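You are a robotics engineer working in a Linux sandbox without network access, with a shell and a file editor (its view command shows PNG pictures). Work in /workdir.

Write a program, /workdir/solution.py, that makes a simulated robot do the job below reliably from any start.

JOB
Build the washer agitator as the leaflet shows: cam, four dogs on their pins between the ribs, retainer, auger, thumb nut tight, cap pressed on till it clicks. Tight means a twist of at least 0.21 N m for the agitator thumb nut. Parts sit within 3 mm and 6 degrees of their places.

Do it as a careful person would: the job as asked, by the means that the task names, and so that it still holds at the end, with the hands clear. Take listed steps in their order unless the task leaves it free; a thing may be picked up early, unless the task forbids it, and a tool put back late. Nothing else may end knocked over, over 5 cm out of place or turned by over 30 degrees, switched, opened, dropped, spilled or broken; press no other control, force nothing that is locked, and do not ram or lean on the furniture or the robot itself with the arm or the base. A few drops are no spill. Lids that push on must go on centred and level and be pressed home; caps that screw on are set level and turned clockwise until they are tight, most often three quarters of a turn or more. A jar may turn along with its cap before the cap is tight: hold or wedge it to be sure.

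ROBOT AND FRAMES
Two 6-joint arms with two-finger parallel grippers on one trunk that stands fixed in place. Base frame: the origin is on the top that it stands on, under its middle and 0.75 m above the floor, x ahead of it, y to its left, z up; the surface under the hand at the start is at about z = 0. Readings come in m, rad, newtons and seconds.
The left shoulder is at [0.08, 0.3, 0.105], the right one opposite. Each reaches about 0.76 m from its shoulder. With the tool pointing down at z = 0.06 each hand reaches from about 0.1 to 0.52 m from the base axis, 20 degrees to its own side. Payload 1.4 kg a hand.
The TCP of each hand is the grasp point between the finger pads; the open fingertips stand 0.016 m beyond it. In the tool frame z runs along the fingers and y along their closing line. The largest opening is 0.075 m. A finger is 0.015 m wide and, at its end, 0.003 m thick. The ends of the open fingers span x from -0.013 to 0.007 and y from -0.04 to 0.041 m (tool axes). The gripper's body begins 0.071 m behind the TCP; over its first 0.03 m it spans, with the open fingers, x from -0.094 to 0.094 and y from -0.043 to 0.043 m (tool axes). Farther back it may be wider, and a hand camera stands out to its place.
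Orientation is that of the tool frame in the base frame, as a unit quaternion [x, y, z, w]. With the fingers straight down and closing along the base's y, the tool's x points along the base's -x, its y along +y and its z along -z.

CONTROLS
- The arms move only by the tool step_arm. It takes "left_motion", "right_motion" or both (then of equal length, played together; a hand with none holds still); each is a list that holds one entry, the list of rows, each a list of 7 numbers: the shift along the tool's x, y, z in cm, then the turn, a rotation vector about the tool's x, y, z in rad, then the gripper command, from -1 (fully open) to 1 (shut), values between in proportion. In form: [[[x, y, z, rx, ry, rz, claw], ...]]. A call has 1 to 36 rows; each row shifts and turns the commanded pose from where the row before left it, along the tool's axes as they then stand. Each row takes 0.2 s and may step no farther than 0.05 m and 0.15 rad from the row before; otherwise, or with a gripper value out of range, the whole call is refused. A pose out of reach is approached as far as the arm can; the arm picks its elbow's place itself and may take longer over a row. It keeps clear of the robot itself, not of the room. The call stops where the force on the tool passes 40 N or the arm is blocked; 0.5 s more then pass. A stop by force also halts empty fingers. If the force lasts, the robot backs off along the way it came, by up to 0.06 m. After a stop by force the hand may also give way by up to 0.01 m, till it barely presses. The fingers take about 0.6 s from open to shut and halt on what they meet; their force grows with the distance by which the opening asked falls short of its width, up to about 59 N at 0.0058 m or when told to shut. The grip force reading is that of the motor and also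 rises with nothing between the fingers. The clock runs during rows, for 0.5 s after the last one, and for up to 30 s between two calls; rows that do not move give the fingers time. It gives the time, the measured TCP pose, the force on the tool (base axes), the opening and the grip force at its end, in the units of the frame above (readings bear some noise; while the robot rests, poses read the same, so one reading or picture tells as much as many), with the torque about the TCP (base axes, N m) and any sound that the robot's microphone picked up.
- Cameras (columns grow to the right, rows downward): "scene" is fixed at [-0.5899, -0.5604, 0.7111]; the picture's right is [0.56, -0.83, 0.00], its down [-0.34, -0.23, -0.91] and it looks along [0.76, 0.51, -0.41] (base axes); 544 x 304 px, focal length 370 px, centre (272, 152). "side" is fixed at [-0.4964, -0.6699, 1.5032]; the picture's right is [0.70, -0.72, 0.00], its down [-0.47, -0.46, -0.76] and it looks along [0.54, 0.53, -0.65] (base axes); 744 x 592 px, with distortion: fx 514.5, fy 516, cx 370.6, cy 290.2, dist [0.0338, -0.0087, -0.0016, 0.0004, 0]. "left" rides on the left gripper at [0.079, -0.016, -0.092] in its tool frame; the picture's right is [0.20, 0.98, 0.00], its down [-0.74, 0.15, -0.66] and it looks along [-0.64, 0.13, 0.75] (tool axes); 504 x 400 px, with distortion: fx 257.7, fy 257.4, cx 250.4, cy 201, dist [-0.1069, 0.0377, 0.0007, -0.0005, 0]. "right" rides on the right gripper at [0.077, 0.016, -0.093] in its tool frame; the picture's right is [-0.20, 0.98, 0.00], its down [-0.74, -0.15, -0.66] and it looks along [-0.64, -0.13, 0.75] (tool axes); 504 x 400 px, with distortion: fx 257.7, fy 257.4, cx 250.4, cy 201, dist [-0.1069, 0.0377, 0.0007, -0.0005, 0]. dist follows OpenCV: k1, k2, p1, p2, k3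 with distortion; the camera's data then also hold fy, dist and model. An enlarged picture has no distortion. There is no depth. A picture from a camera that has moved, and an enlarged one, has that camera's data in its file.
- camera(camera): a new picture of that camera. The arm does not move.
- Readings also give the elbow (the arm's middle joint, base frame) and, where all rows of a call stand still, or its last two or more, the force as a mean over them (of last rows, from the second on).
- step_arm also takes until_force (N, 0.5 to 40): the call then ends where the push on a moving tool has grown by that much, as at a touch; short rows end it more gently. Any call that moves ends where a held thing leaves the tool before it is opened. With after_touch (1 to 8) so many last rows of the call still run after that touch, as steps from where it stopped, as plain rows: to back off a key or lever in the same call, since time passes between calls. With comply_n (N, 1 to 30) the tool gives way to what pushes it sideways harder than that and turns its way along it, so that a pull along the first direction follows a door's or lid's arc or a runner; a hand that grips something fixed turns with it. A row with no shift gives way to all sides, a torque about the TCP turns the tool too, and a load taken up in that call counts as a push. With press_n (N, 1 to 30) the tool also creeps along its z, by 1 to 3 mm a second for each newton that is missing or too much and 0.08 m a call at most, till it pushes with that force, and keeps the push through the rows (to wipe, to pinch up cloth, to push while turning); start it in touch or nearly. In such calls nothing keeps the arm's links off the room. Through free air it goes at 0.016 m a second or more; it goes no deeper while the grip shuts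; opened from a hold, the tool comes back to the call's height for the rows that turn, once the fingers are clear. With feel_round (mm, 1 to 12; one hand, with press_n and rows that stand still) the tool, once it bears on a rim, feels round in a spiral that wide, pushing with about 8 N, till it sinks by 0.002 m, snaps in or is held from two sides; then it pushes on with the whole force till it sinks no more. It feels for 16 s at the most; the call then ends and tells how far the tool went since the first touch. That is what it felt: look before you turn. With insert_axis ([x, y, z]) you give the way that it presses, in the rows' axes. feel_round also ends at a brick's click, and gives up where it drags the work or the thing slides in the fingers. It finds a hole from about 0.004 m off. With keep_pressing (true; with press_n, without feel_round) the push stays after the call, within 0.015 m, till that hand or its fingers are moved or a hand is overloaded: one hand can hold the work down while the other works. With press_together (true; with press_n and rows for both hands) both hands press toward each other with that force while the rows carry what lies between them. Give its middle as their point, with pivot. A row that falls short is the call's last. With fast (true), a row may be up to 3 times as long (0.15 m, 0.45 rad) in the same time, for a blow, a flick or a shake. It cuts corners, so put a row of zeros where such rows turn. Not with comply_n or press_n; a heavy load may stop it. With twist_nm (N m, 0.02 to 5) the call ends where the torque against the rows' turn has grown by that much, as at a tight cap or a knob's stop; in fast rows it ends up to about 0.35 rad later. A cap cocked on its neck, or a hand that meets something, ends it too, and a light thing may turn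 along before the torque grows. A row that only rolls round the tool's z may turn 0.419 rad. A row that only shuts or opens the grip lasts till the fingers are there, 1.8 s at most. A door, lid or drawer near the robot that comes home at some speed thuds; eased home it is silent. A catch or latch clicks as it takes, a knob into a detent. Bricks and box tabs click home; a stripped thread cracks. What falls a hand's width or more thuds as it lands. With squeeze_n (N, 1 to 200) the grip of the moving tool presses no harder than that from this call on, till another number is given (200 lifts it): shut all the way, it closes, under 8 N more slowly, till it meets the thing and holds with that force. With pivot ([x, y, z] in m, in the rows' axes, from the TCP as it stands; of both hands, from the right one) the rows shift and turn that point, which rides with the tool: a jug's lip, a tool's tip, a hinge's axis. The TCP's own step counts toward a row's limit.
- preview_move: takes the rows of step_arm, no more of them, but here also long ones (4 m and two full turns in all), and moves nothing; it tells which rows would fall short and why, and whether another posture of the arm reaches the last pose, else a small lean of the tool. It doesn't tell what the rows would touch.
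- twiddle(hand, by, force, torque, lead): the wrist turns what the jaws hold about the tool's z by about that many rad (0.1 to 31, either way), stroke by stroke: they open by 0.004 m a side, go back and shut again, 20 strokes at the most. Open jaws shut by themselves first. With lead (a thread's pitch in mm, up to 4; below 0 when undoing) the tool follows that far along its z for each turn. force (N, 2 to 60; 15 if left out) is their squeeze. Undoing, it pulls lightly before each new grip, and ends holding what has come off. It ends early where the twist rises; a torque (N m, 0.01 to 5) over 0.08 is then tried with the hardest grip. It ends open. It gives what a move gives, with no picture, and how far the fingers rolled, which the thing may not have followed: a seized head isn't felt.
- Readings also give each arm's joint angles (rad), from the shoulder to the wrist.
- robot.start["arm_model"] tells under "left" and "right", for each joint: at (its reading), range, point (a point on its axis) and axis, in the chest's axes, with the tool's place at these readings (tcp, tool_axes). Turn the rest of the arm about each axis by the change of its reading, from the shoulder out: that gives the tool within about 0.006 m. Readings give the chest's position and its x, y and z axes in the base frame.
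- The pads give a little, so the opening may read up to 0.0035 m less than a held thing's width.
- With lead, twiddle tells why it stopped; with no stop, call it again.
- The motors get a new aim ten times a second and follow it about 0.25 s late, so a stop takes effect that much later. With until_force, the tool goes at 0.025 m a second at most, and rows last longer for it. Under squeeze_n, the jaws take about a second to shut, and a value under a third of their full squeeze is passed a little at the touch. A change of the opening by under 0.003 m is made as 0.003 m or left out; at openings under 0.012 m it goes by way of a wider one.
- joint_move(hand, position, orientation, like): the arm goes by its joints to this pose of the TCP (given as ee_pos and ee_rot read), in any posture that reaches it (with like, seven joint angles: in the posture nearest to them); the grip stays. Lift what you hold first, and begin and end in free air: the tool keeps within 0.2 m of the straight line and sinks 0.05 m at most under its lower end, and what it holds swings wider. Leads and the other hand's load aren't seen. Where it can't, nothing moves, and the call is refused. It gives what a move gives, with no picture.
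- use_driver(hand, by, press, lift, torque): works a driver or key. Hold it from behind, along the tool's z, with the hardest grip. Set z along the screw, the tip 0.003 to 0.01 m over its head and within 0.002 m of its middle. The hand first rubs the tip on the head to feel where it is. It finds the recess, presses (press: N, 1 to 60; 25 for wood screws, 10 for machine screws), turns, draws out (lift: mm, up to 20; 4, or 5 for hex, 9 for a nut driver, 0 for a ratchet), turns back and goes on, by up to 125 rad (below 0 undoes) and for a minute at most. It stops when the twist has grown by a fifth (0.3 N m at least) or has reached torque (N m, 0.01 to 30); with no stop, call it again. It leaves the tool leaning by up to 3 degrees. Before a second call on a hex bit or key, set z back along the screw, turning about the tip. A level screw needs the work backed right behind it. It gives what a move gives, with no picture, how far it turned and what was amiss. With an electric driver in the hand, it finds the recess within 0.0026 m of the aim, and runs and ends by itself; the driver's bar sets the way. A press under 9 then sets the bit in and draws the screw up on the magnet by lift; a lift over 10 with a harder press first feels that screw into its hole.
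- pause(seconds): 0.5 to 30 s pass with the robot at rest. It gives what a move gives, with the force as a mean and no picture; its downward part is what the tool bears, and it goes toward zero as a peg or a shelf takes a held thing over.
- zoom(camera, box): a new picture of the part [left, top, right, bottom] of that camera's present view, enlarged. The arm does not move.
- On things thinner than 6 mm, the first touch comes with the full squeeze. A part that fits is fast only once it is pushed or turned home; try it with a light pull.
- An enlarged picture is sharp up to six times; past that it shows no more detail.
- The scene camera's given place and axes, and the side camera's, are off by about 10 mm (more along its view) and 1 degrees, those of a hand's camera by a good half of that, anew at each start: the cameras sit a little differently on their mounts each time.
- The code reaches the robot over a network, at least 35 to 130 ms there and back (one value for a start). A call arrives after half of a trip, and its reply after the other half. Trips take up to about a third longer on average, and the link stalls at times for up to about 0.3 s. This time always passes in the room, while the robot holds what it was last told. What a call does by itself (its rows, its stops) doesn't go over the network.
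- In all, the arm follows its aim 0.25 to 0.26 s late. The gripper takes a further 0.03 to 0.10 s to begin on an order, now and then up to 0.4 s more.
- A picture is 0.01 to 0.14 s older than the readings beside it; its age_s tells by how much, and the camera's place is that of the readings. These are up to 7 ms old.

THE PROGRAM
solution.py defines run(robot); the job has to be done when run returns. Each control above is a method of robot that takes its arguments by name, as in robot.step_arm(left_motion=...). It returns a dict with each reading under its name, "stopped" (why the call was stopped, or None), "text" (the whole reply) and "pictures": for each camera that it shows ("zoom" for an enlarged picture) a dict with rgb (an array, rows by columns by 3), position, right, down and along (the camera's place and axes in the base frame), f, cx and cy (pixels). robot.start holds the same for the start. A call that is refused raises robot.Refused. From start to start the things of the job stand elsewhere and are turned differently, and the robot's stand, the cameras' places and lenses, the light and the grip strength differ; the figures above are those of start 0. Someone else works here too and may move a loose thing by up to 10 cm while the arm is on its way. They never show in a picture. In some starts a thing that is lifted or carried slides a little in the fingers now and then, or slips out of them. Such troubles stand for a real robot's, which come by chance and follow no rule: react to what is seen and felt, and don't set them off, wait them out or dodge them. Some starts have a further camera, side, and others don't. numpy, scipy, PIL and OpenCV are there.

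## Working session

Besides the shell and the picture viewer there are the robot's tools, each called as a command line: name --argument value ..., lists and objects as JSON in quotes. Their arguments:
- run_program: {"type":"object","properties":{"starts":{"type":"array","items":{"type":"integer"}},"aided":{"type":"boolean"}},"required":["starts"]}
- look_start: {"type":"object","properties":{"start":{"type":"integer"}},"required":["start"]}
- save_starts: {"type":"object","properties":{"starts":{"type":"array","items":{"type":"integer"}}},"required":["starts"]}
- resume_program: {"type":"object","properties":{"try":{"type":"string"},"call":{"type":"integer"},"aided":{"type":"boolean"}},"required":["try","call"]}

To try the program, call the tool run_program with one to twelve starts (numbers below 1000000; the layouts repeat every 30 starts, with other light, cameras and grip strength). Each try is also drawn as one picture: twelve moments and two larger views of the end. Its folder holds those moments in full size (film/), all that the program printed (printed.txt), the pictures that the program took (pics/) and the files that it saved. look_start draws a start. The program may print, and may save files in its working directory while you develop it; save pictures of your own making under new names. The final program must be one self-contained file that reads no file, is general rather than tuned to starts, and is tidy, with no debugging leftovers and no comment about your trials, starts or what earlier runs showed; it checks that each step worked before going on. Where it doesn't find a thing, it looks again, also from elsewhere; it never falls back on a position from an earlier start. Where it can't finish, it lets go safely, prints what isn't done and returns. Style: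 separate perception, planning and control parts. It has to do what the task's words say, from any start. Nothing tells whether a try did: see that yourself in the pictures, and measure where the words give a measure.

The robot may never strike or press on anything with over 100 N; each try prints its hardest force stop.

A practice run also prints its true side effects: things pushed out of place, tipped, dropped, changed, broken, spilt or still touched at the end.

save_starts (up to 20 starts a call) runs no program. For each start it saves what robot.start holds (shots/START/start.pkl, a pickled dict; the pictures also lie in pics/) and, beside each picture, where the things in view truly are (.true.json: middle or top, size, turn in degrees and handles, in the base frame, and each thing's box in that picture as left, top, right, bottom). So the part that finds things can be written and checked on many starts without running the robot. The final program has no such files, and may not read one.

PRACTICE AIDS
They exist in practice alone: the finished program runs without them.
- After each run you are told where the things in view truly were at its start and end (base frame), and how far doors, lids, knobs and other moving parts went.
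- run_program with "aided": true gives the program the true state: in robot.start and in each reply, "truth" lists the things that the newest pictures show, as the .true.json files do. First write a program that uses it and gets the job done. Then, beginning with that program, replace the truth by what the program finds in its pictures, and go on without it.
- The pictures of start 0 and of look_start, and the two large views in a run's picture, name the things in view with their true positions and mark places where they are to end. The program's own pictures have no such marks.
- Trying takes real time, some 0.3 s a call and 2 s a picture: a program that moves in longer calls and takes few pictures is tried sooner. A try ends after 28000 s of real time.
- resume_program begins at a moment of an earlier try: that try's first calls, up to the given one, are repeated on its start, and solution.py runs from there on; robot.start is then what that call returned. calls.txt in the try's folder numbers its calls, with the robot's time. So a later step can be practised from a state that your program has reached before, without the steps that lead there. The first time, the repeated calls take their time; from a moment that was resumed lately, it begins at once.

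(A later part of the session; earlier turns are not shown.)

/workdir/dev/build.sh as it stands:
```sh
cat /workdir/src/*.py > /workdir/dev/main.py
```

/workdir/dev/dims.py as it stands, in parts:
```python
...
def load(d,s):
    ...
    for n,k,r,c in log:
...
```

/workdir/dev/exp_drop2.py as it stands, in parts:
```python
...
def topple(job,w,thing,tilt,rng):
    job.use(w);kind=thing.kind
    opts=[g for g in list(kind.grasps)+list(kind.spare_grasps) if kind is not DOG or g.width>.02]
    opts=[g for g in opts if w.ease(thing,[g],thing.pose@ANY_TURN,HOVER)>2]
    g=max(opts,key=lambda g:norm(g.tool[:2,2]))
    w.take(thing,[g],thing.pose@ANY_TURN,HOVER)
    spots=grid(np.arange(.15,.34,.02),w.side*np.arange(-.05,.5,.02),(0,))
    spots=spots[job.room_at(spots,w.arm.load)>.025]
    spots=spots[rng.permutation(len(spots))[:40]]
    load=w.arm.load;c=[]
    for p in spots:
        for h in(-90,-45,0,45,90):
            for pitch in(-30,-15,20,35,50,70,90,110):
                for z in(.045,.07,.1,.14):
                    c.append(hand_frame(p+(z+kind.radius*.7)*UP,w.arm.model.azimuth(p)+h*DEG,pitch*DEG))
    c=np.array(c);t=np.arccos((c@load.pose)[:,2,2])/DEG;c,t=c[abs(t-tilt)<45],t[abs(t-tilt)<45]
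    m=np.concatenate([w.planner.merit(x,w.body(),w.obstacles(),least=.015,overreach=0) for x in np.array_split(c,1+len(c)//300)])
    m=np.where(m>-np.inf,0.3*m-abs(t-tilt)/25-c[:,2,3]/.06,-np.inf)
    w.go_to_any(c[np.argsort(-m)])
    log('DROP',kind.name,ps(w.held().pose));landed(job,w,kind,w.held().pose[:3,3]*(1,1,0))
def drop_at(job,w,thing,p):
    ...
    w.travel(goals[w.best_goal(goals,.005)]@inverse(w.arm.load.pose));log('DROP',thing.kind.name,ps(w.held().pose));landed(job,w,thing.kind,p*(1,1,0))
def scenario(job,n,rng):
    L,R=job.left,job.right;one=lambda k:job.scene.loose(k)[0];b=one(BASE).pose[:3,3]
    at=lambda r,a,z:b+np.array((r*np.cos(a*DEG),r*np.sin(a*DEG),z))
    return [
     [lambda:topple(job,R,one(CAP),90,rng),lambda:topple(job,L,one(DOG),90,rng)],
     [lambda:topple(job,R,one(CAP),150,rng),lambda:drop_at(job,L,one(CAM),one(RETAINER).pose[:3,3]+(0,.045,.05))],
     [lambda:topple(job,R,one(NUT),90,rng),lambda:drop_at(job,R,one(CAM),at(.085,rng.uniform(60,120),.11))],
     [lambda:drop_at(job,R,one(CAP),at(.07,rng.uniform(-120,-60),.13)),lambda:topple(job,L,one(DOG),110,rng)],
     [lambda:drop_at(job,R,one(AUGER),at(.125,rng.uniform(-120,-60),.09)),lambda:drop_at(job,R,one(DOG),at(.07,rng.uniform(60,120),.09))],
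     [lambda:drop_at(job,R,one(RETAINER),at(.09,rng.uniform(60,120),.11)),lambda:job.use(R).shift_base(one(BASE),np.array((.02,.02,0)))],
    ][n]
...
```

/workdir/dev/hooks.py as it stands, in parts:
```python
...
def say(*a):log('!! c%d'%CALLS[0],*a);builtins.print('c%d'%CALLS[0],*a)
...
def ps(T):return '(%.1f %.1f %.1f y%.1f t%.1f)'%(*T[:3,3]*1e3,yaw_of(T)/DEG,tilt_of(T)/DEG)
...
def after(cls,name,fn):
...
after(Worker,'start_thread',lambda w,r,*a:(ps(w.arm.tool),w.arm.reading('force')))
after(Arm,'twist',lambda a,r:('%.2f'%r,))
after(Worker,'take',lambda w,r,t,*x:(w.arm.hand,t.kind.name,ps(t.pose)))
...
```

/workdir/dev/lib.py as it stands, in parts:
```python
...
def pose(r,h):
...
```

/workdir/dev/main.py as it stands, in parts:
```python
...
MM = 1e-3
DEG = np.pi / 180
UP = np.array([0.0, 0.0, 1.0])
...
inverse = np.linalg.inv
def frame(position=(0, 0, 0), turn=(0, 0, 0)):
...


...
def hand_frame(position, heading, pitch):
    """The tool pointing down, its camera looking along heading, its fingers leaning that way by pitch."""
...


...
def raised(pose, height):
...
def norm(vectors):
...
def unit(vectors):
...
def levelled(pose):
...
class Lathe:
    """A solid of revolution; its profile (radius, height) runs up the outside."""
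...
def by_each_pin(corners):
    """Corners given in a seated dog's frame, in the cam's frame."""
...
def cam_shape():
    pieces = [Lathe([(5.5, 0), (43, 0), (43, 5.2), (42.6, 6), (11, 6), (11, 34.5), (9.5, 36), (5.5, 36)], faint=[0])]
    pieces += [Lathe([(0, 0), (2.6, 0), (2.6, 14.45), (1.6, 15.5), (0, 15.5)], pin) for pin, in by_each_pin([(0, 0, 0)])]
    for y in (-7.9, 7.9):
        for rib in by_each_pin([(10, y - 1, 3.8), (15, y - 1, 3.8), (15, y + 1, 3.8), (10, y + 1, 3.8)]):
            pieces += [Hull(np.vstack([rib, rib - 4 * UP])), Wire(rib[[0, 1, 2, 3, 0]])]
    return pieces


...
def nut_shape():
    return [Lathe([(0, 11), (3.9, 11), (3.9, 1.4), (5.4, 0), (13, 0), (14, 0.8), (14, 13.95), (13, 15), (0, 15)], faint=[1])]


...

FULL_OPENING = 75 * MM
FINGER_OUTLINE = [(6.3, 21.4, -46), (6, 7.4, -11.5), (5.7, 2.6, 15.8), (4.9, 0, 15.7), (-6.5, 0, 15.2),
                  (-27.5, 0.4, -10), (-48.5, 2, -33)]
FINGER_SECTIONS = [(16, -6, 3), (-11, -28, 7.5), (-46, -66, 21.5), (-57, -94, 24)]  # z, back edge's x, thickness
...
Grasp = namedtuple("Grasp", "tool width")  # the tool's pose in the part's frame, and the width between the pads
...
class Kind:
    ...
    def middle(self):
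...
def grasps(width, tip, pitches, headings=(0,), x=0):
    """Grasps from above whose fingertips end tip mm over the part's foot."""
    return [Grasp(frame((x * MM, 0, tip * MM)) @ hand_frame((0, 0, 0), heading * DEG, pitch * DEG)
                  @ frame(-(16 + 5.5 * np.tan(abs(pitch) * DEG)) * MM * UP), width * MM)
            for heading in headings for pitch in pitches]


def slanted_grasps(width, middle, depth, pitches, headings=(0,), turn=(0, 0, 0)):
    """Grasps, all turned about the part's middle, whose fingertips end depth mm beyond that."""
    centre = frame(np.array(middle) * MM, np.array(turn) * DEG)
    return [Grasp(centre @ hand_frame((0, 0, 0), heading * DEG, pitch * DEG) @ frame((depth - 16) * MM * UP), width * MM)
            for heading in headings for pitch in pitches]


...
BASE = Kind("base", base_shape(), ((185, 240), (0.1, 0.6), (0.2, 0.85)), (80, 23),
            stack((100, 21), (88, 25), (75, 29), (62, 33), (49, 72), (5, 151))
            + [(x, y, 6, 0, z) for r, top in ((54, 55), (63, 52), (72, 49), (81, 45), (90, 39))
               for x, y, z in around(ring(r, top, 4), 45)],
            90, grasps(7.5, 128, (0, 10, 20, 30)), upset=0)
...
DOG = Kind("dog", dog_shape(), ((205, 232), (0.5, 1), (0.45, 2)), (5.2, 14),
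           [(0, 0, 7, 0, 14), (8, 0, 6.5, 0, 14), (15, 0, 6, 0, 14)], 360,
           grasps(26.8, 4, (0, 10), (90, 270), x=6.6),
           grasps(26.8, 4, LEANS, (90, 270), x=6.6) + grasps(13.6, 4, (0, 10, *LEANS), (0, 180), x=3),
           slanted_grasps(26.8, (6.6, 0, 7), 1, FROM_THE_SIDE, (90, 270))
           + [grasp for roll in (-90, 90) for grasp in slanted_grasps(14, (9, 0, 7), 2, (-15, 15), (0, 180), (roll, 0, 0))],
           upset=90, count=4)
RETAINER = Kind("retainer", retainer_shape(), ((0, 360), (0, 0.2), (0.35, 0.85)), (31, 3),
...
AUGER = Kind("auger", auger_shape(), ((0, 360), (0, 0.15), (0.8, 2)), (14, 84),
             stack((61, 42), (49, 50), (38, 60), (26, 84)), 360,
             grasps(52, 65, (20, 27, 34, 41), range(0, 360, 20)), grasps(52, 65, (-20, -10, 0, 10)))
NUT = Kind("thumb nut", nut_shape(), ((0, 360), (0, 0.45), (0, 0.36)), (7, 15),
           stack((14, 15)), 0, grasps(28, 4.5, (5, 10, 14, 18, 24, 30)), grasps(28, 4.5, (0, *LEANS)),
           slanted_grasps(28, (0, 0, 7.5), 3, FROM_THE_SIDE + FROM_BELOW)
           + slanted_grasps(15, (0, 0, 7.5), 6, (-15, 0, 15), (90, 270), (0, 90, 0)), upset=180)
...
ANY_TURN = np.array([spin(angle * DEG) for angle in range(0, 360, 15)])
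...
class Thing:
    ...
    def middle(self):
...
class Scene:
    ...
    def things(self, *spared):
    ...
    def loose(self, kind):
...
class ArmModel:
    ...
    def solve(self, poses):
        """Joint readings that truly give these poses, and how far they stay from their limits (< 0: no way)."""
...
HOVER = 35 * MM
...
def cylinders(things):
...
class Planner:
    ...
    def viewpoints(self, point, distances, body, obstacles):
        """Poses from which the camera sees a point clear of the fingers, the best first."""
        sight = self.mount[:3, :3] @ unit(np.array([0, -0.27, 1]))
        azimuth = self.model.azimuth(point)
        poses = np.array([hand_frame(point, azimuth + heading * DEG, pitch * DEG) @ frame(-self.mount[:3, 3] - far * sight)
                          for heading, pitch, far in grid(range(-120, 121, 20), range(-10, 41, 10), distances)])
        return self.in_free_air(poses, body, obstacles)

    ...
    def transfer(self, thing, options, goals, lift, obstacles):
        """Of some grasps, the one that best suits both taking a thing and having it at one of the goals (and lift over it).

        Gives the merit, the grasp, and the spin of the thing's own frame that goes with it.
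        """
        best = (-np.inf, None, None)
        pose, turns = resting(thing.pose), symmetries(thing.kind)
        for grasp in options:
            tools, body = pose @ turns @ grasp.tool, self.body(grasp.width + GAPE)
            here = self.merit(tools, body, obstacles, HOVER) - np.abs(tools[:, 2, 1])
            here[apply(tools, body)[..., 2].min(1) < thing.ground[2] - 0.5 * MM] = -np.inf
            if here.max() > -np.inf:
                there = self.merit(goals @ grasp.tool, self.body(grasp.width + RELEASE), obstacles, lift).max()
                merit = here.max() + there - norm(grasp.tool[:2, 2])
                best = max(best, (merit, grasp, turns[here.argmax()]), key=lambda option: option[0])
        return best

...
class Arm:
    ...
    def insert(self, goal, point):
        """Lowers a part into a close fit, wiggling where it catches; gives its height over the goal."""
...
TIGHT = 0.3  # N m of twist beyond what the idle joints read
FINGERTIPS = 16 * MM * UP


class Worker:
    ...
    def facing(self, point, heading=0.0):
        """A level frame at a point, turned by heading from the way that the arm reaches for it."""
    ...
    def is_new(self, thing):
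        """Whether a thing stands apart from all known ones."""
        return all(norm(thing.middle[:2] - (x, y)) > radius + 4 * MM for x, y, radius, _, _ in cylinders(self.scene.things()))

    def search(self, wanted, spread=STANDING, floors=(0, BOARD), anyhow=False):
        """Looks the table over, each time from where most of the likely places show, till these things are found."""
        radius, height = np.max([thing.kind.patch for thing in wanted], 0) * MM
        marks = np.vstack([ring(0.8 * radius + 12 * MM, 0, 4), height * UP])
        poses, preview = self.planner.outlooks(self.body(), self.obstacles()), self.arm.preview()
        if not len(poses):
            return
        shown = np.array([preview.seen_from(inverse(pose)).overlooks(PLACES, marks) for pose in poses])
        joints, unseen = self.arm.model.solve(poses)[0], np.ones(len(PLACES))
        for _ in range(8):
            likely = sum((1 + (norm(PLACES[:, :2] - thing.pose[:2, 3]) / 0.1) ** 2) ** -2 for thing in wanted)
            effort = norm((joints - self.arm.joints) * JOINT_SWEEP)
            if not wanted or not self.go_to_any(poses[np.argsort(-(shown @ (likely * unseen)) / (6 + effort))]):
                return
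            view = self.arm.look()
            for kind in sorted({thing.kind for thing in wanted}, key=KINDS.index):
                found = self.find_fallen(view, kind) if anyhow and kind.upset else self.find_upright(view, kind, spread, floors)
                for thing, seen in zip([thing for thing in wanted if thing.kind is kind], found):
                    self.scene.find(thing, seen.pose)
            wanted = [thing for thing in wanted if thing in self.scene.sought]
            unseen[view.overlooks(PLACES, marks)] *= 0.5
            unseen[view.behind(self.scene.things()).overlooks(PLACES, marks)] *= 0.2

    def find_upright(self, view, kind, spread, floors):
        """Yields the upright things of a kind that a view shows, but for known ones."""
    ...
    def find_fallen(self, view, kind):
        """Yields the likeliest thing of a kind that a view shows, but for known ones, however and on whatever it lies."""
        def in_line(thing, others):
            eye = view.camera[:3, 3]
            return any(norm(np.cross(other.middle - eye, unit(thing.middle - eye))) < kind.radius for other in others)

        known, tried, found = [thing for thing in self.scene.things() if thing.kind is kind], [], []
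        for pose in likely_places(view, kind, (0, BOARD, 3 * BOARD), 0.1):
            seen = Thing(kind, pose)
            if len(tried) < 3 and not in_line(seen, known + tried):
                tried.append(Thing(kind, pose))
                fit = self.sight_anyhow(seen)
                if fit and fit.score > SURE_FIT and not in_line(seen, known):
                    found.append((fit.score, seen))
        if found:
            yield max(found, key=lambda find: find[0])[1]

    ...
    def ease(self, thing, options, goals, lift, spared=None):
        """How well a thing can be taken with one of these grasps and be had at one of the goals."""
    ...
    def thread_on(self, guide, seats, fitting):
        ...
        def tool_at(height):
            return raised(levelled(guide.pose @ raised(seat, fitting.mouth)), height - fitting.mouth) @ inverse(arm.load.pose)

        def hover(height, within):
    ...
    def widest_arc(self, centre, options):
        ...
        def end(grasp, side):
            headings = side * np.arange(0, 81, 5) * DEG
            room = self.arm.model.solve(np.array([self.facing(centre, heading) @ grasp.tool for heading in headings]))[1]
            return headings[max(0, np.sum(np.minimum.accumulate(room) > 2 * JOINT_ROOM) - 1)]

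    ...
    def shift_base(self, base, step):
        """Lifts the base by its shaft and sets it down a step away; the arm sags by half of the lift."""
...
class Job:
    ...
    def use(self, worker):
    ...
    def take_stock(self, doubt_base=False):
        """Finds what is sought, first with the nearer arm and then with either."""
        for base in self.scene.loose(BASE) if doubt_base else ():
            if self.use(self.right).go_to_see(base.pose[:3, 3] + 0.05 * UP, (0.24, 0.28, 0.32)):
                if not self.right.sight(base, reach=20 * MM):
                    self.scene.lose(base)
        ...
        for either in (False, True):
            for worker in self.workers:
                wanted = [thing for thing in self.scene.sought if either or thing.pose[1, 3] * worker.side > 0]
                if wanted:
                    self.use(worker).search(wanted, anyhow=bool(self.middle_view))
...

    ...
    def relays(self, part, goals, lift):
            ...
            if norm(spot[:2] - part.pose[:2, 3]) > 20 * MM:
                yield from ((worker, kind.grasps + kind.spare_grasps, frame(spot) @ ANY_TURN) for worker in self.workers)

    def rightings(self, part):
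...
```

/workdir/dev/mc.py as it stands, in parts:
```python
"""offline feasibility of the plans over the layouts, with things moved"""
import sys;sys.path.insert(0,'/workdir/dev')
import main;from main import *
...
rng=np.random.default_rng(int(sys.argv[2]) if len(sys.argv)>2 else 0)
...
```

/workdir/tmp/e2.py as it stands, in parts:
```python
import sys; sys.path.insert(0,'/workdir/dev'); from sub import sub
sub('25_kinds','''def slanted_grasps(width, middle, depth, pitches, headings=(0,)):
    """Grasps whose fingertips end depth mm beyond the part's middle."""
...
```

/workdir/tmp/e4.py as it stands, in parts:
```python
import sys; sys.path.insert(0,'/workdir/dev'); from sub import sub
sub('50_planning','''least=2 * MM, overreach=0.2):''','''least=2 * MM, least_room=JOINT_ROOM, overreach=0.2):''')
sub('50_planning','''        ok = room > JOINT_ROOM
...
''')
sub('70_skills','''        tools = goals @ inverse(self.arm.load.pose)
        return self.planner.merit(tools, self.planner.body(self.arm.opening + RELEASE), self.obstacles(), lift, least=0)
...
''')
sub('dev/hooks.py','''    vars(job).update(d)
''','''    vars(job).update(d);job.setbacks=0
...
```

```bash
cd /workdir; cat > tmp/e5.py <<'EOF'
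import sys; sys.path.insert(0,'/workdir/dev'); from sub import sub
sub('20_shapes','''    pieces += [Lathe([(0, 0), (2.6, 0), (2.6, 14.45), (1.6, 15.5), (0, 15.5)], pin) for pin, in by_each_pin([(0, 0, 0)])]
''','''    for pin, in by_each_pin([(0, 0, 0)]):
        pieces.append(Lathe([(0, 0), (2.6, 0), (2.6, 14.45), (1.6, 15.5), (0, 15.5)], pin))
''')
sub('20_shapes','''(14, 13.95), (13, 15), (0, 15)], faint=[1])]''','''(14, 13.95), (13, 15), (0, 15)],
                  faint=[1])]''')
sub('25_kinds','''    return [Grasp(centre @ hand_frame((0, 0, 0), heading * DEG, pitch * DEG) @ frame((depth - 16) * MM * UP), width * MM)
            for heading in headings for pitch in pitches]''','''    return [Grasp(centre @ hand_frame((0, 0, 0), heading * DEG, pitch * DEG) @ frame(depth * MM * UP - FINGERTIPS),
                  width * MM) for heading in headings for pitch in pitches]''')
sub('25_kinds','''                  @ frame(-(16 + 5.5 * np.tan(abs(pitch) * DEG)) * MM * UP), width * MM)''','''                  @ frame(-5.5 * np.tan(abs(pitch) * DEG) * MM * UP - FINGERTIPS), width * MM)''')
sub('70_skills','''FINGERTIPS = 16 * MM * UP
''','')
sub('20_shapes','''FULL_OPENING = 75 * MM
''','''FULL_OPENING = 75 * MM
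FINGERTIPS = 16 * MM * UP  # in the tool's frame
''')
sub('25_kinds','''           + [grasp for roll in (-90, 90) for grasp in slanted_grasps(14, (9, 0, 7), 2, (-15, 15), (0, 180), (roll, 0, 0))],
           upset=90, count=4)''','''           + slanted_grasps(14, (9, 0, 7), 2, (-15, 15), (0, 180), (90, 0, 0))
           + slanted_grasps(14, (9, 0, 7), 2, (-15, 15), (0, 180), (-90, 0, 0)), upset=90, count=4)''')
sub('50_planning','''        poses = np.array([hand_frame(point, azimuth + heading * DEG, pitch * DEG) @ frame(-self.mount[:3, 3] - far * sight)
''','''        poses = np.array([hand_frame(point, azimuth + heading * DEG, pitch * DEG)
                          @ frame(-self.mount[:3, 3] - far * sight)
''')
sub('50_planning','''        """Of some grasps, the one that best suits both taking a thing and having it at one of the goals (and lift over it).
''','''        """Of some grasps, the best both to take a thing and to have it at one of the goals (and lift over it).
''')
sub('70_skills','''        return all(norm(thing.middle[:2] - (x, y)) > radius + 4 * MM for x, y, radius, _, _ in cylinders(self.scene.things()))
''','''        known = cylinders(self.scene.things())
        return np.all(norm(known[:, :2] - thing.middle[:2]) > known[:, 2] + 4 * MM)
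''')
sub('70_skills','''                found = self.find_fallen(view, kind) if anyhow and kind.upset else self.find_upright(view, kind, spread, floors)
''','''                fallen = anyhow and kind.upset
                found = self.find_fallen(view, kind) if fallen else self.find_upright(view, kind, spread, floors)
''')
sub('70_skills','''        """Yields the likeliest thing of a kind that a view shows, but for known ones, however and on whatever it lies."""''',
'''        """Yields the likeliest thing of a kind that a view shows, but for known ones, however it lies."""''')
sub('70_skills','''            return raised(levelled(guide.pose @ raised(seat, fitting.mouth)), height - fitting.mouth) @ inverse(arm.load.pose)
''','''            mouth = levelled(guide.pose @ raised(seat, fitting.mouth))
            return raised(mouth, height - fitting.mouth) @ inverse(arm.load.pose)
''')
sub('70_skills','''            room = self.arm.model.solve(np.array([self.facing(centre, heading) @ grasp.tool for heading in headings]))[1]
''','''            _, room = self.arm.model.solve(np.array([self.facing(centre, heading) for heading in headings]) @ grasp.tool)
''')
sub('80_job','''                yield from ((worker, kind.grasps + kind.spare_grasps, frame(spot) @ ANY_TURN) for worker in self.workers)
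''','''                for worker in self.workers:
                    yield worker, kind.grasps + kind.spare_grasps, frame(spot) @ ANY_TURN
''')
sub('70_skills','''            _, room = self.arm.model.solve(np.array([self.facing(centre, heading) for heading in headings]) @ grasp.tool)
''','''            tools = np.array([self.facing(centre, heading) @ grasp.tool for heading in headings])
            _, room = self.arm.model.solve(tools)
''')
sub('dev/exp_drop2.py','''    opts=[g for g in opts if w.ease(thing,[g],thing.pose@ANY_TURN,HOVER)>2]
''','''    es=[w.ease(thing,[g],thing.pose@ANY_TURN,HOVER) for g in opts];opts=[g for g,e in zip(opts,es) if e>max(es)-.8]
''')
sub('dev/exp_drop2.py','''     [lambda:drop_at(job,R,one(AUGER),at(.125,rng.uniform(-120,-60),.09)),lambda:drop_at(job,R,one(DOG),at(.07,rng.uniform(60,120),.09))],''',
'''     [lambda:drop_at(job,R,one(NUT),at(.08,rng.uniform(-120,-60),.11)),lambda:drop_at(job,R,one(DOG),at(.07,rng.uniform(60,120),.09))],''')
sub('dev/exp_drop2.py','''lambda:job.use(R).shift_base(one(BASE),np.array((.02,.02,0)))],''','''lambda:pull_in(job)],''')
sub('dev/exp_drop2.py','''def scenario(''','''def pull_in(job):
    base,=job.scene.loose(BASE);p=base.pose[:3,3];d=(job.right.arm.model.points[1]-p)*(1,1,0);step=unit(d)*(norm(d)-.185)
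    job.use(job.right).shift_base(base,step);say('PULLED',step*1e3,(base.pose[:3,3]-p)*1e3)
def scenario(''')
sub('dev/hooks.py','''after(Arm,'twist',''','''after(Worker,'shift_base',lambda w,r,base,step:(step*1e3,ps(base.pose)))
after(Arm,'twist',''')
EOF
python3 tmp/e5.py; sh dev/build.sh; awk 'length>120{print FILENAME": "FNR": "length}' src/*.py; python3 -m pyflakes dev/main.py 2>&1 | head; (timeout 400 python3 dev/mc.py part 5 3 14 2>&1 | tail -3 | cut -c1-200); printf "import sys; sys.path.insert(0,'/workdir/dev')\nfrom exp_drop2 import *\n" > solution.py
```

```text
python3.13: No module named pyflakes
3 12s turns 1 ['shift [10. 30.  0.]', 'moved dog (178.0 -0.1 0.0 y69.5 t0.0)']
14 26s turns 2 ['spare l cam w22 p20', 'spare l retainer w32 p20', 'moved auger (309.1 -408.4 8.0 y-109.0 t0.0)', 'spare r thumb nut w28 p10']
```

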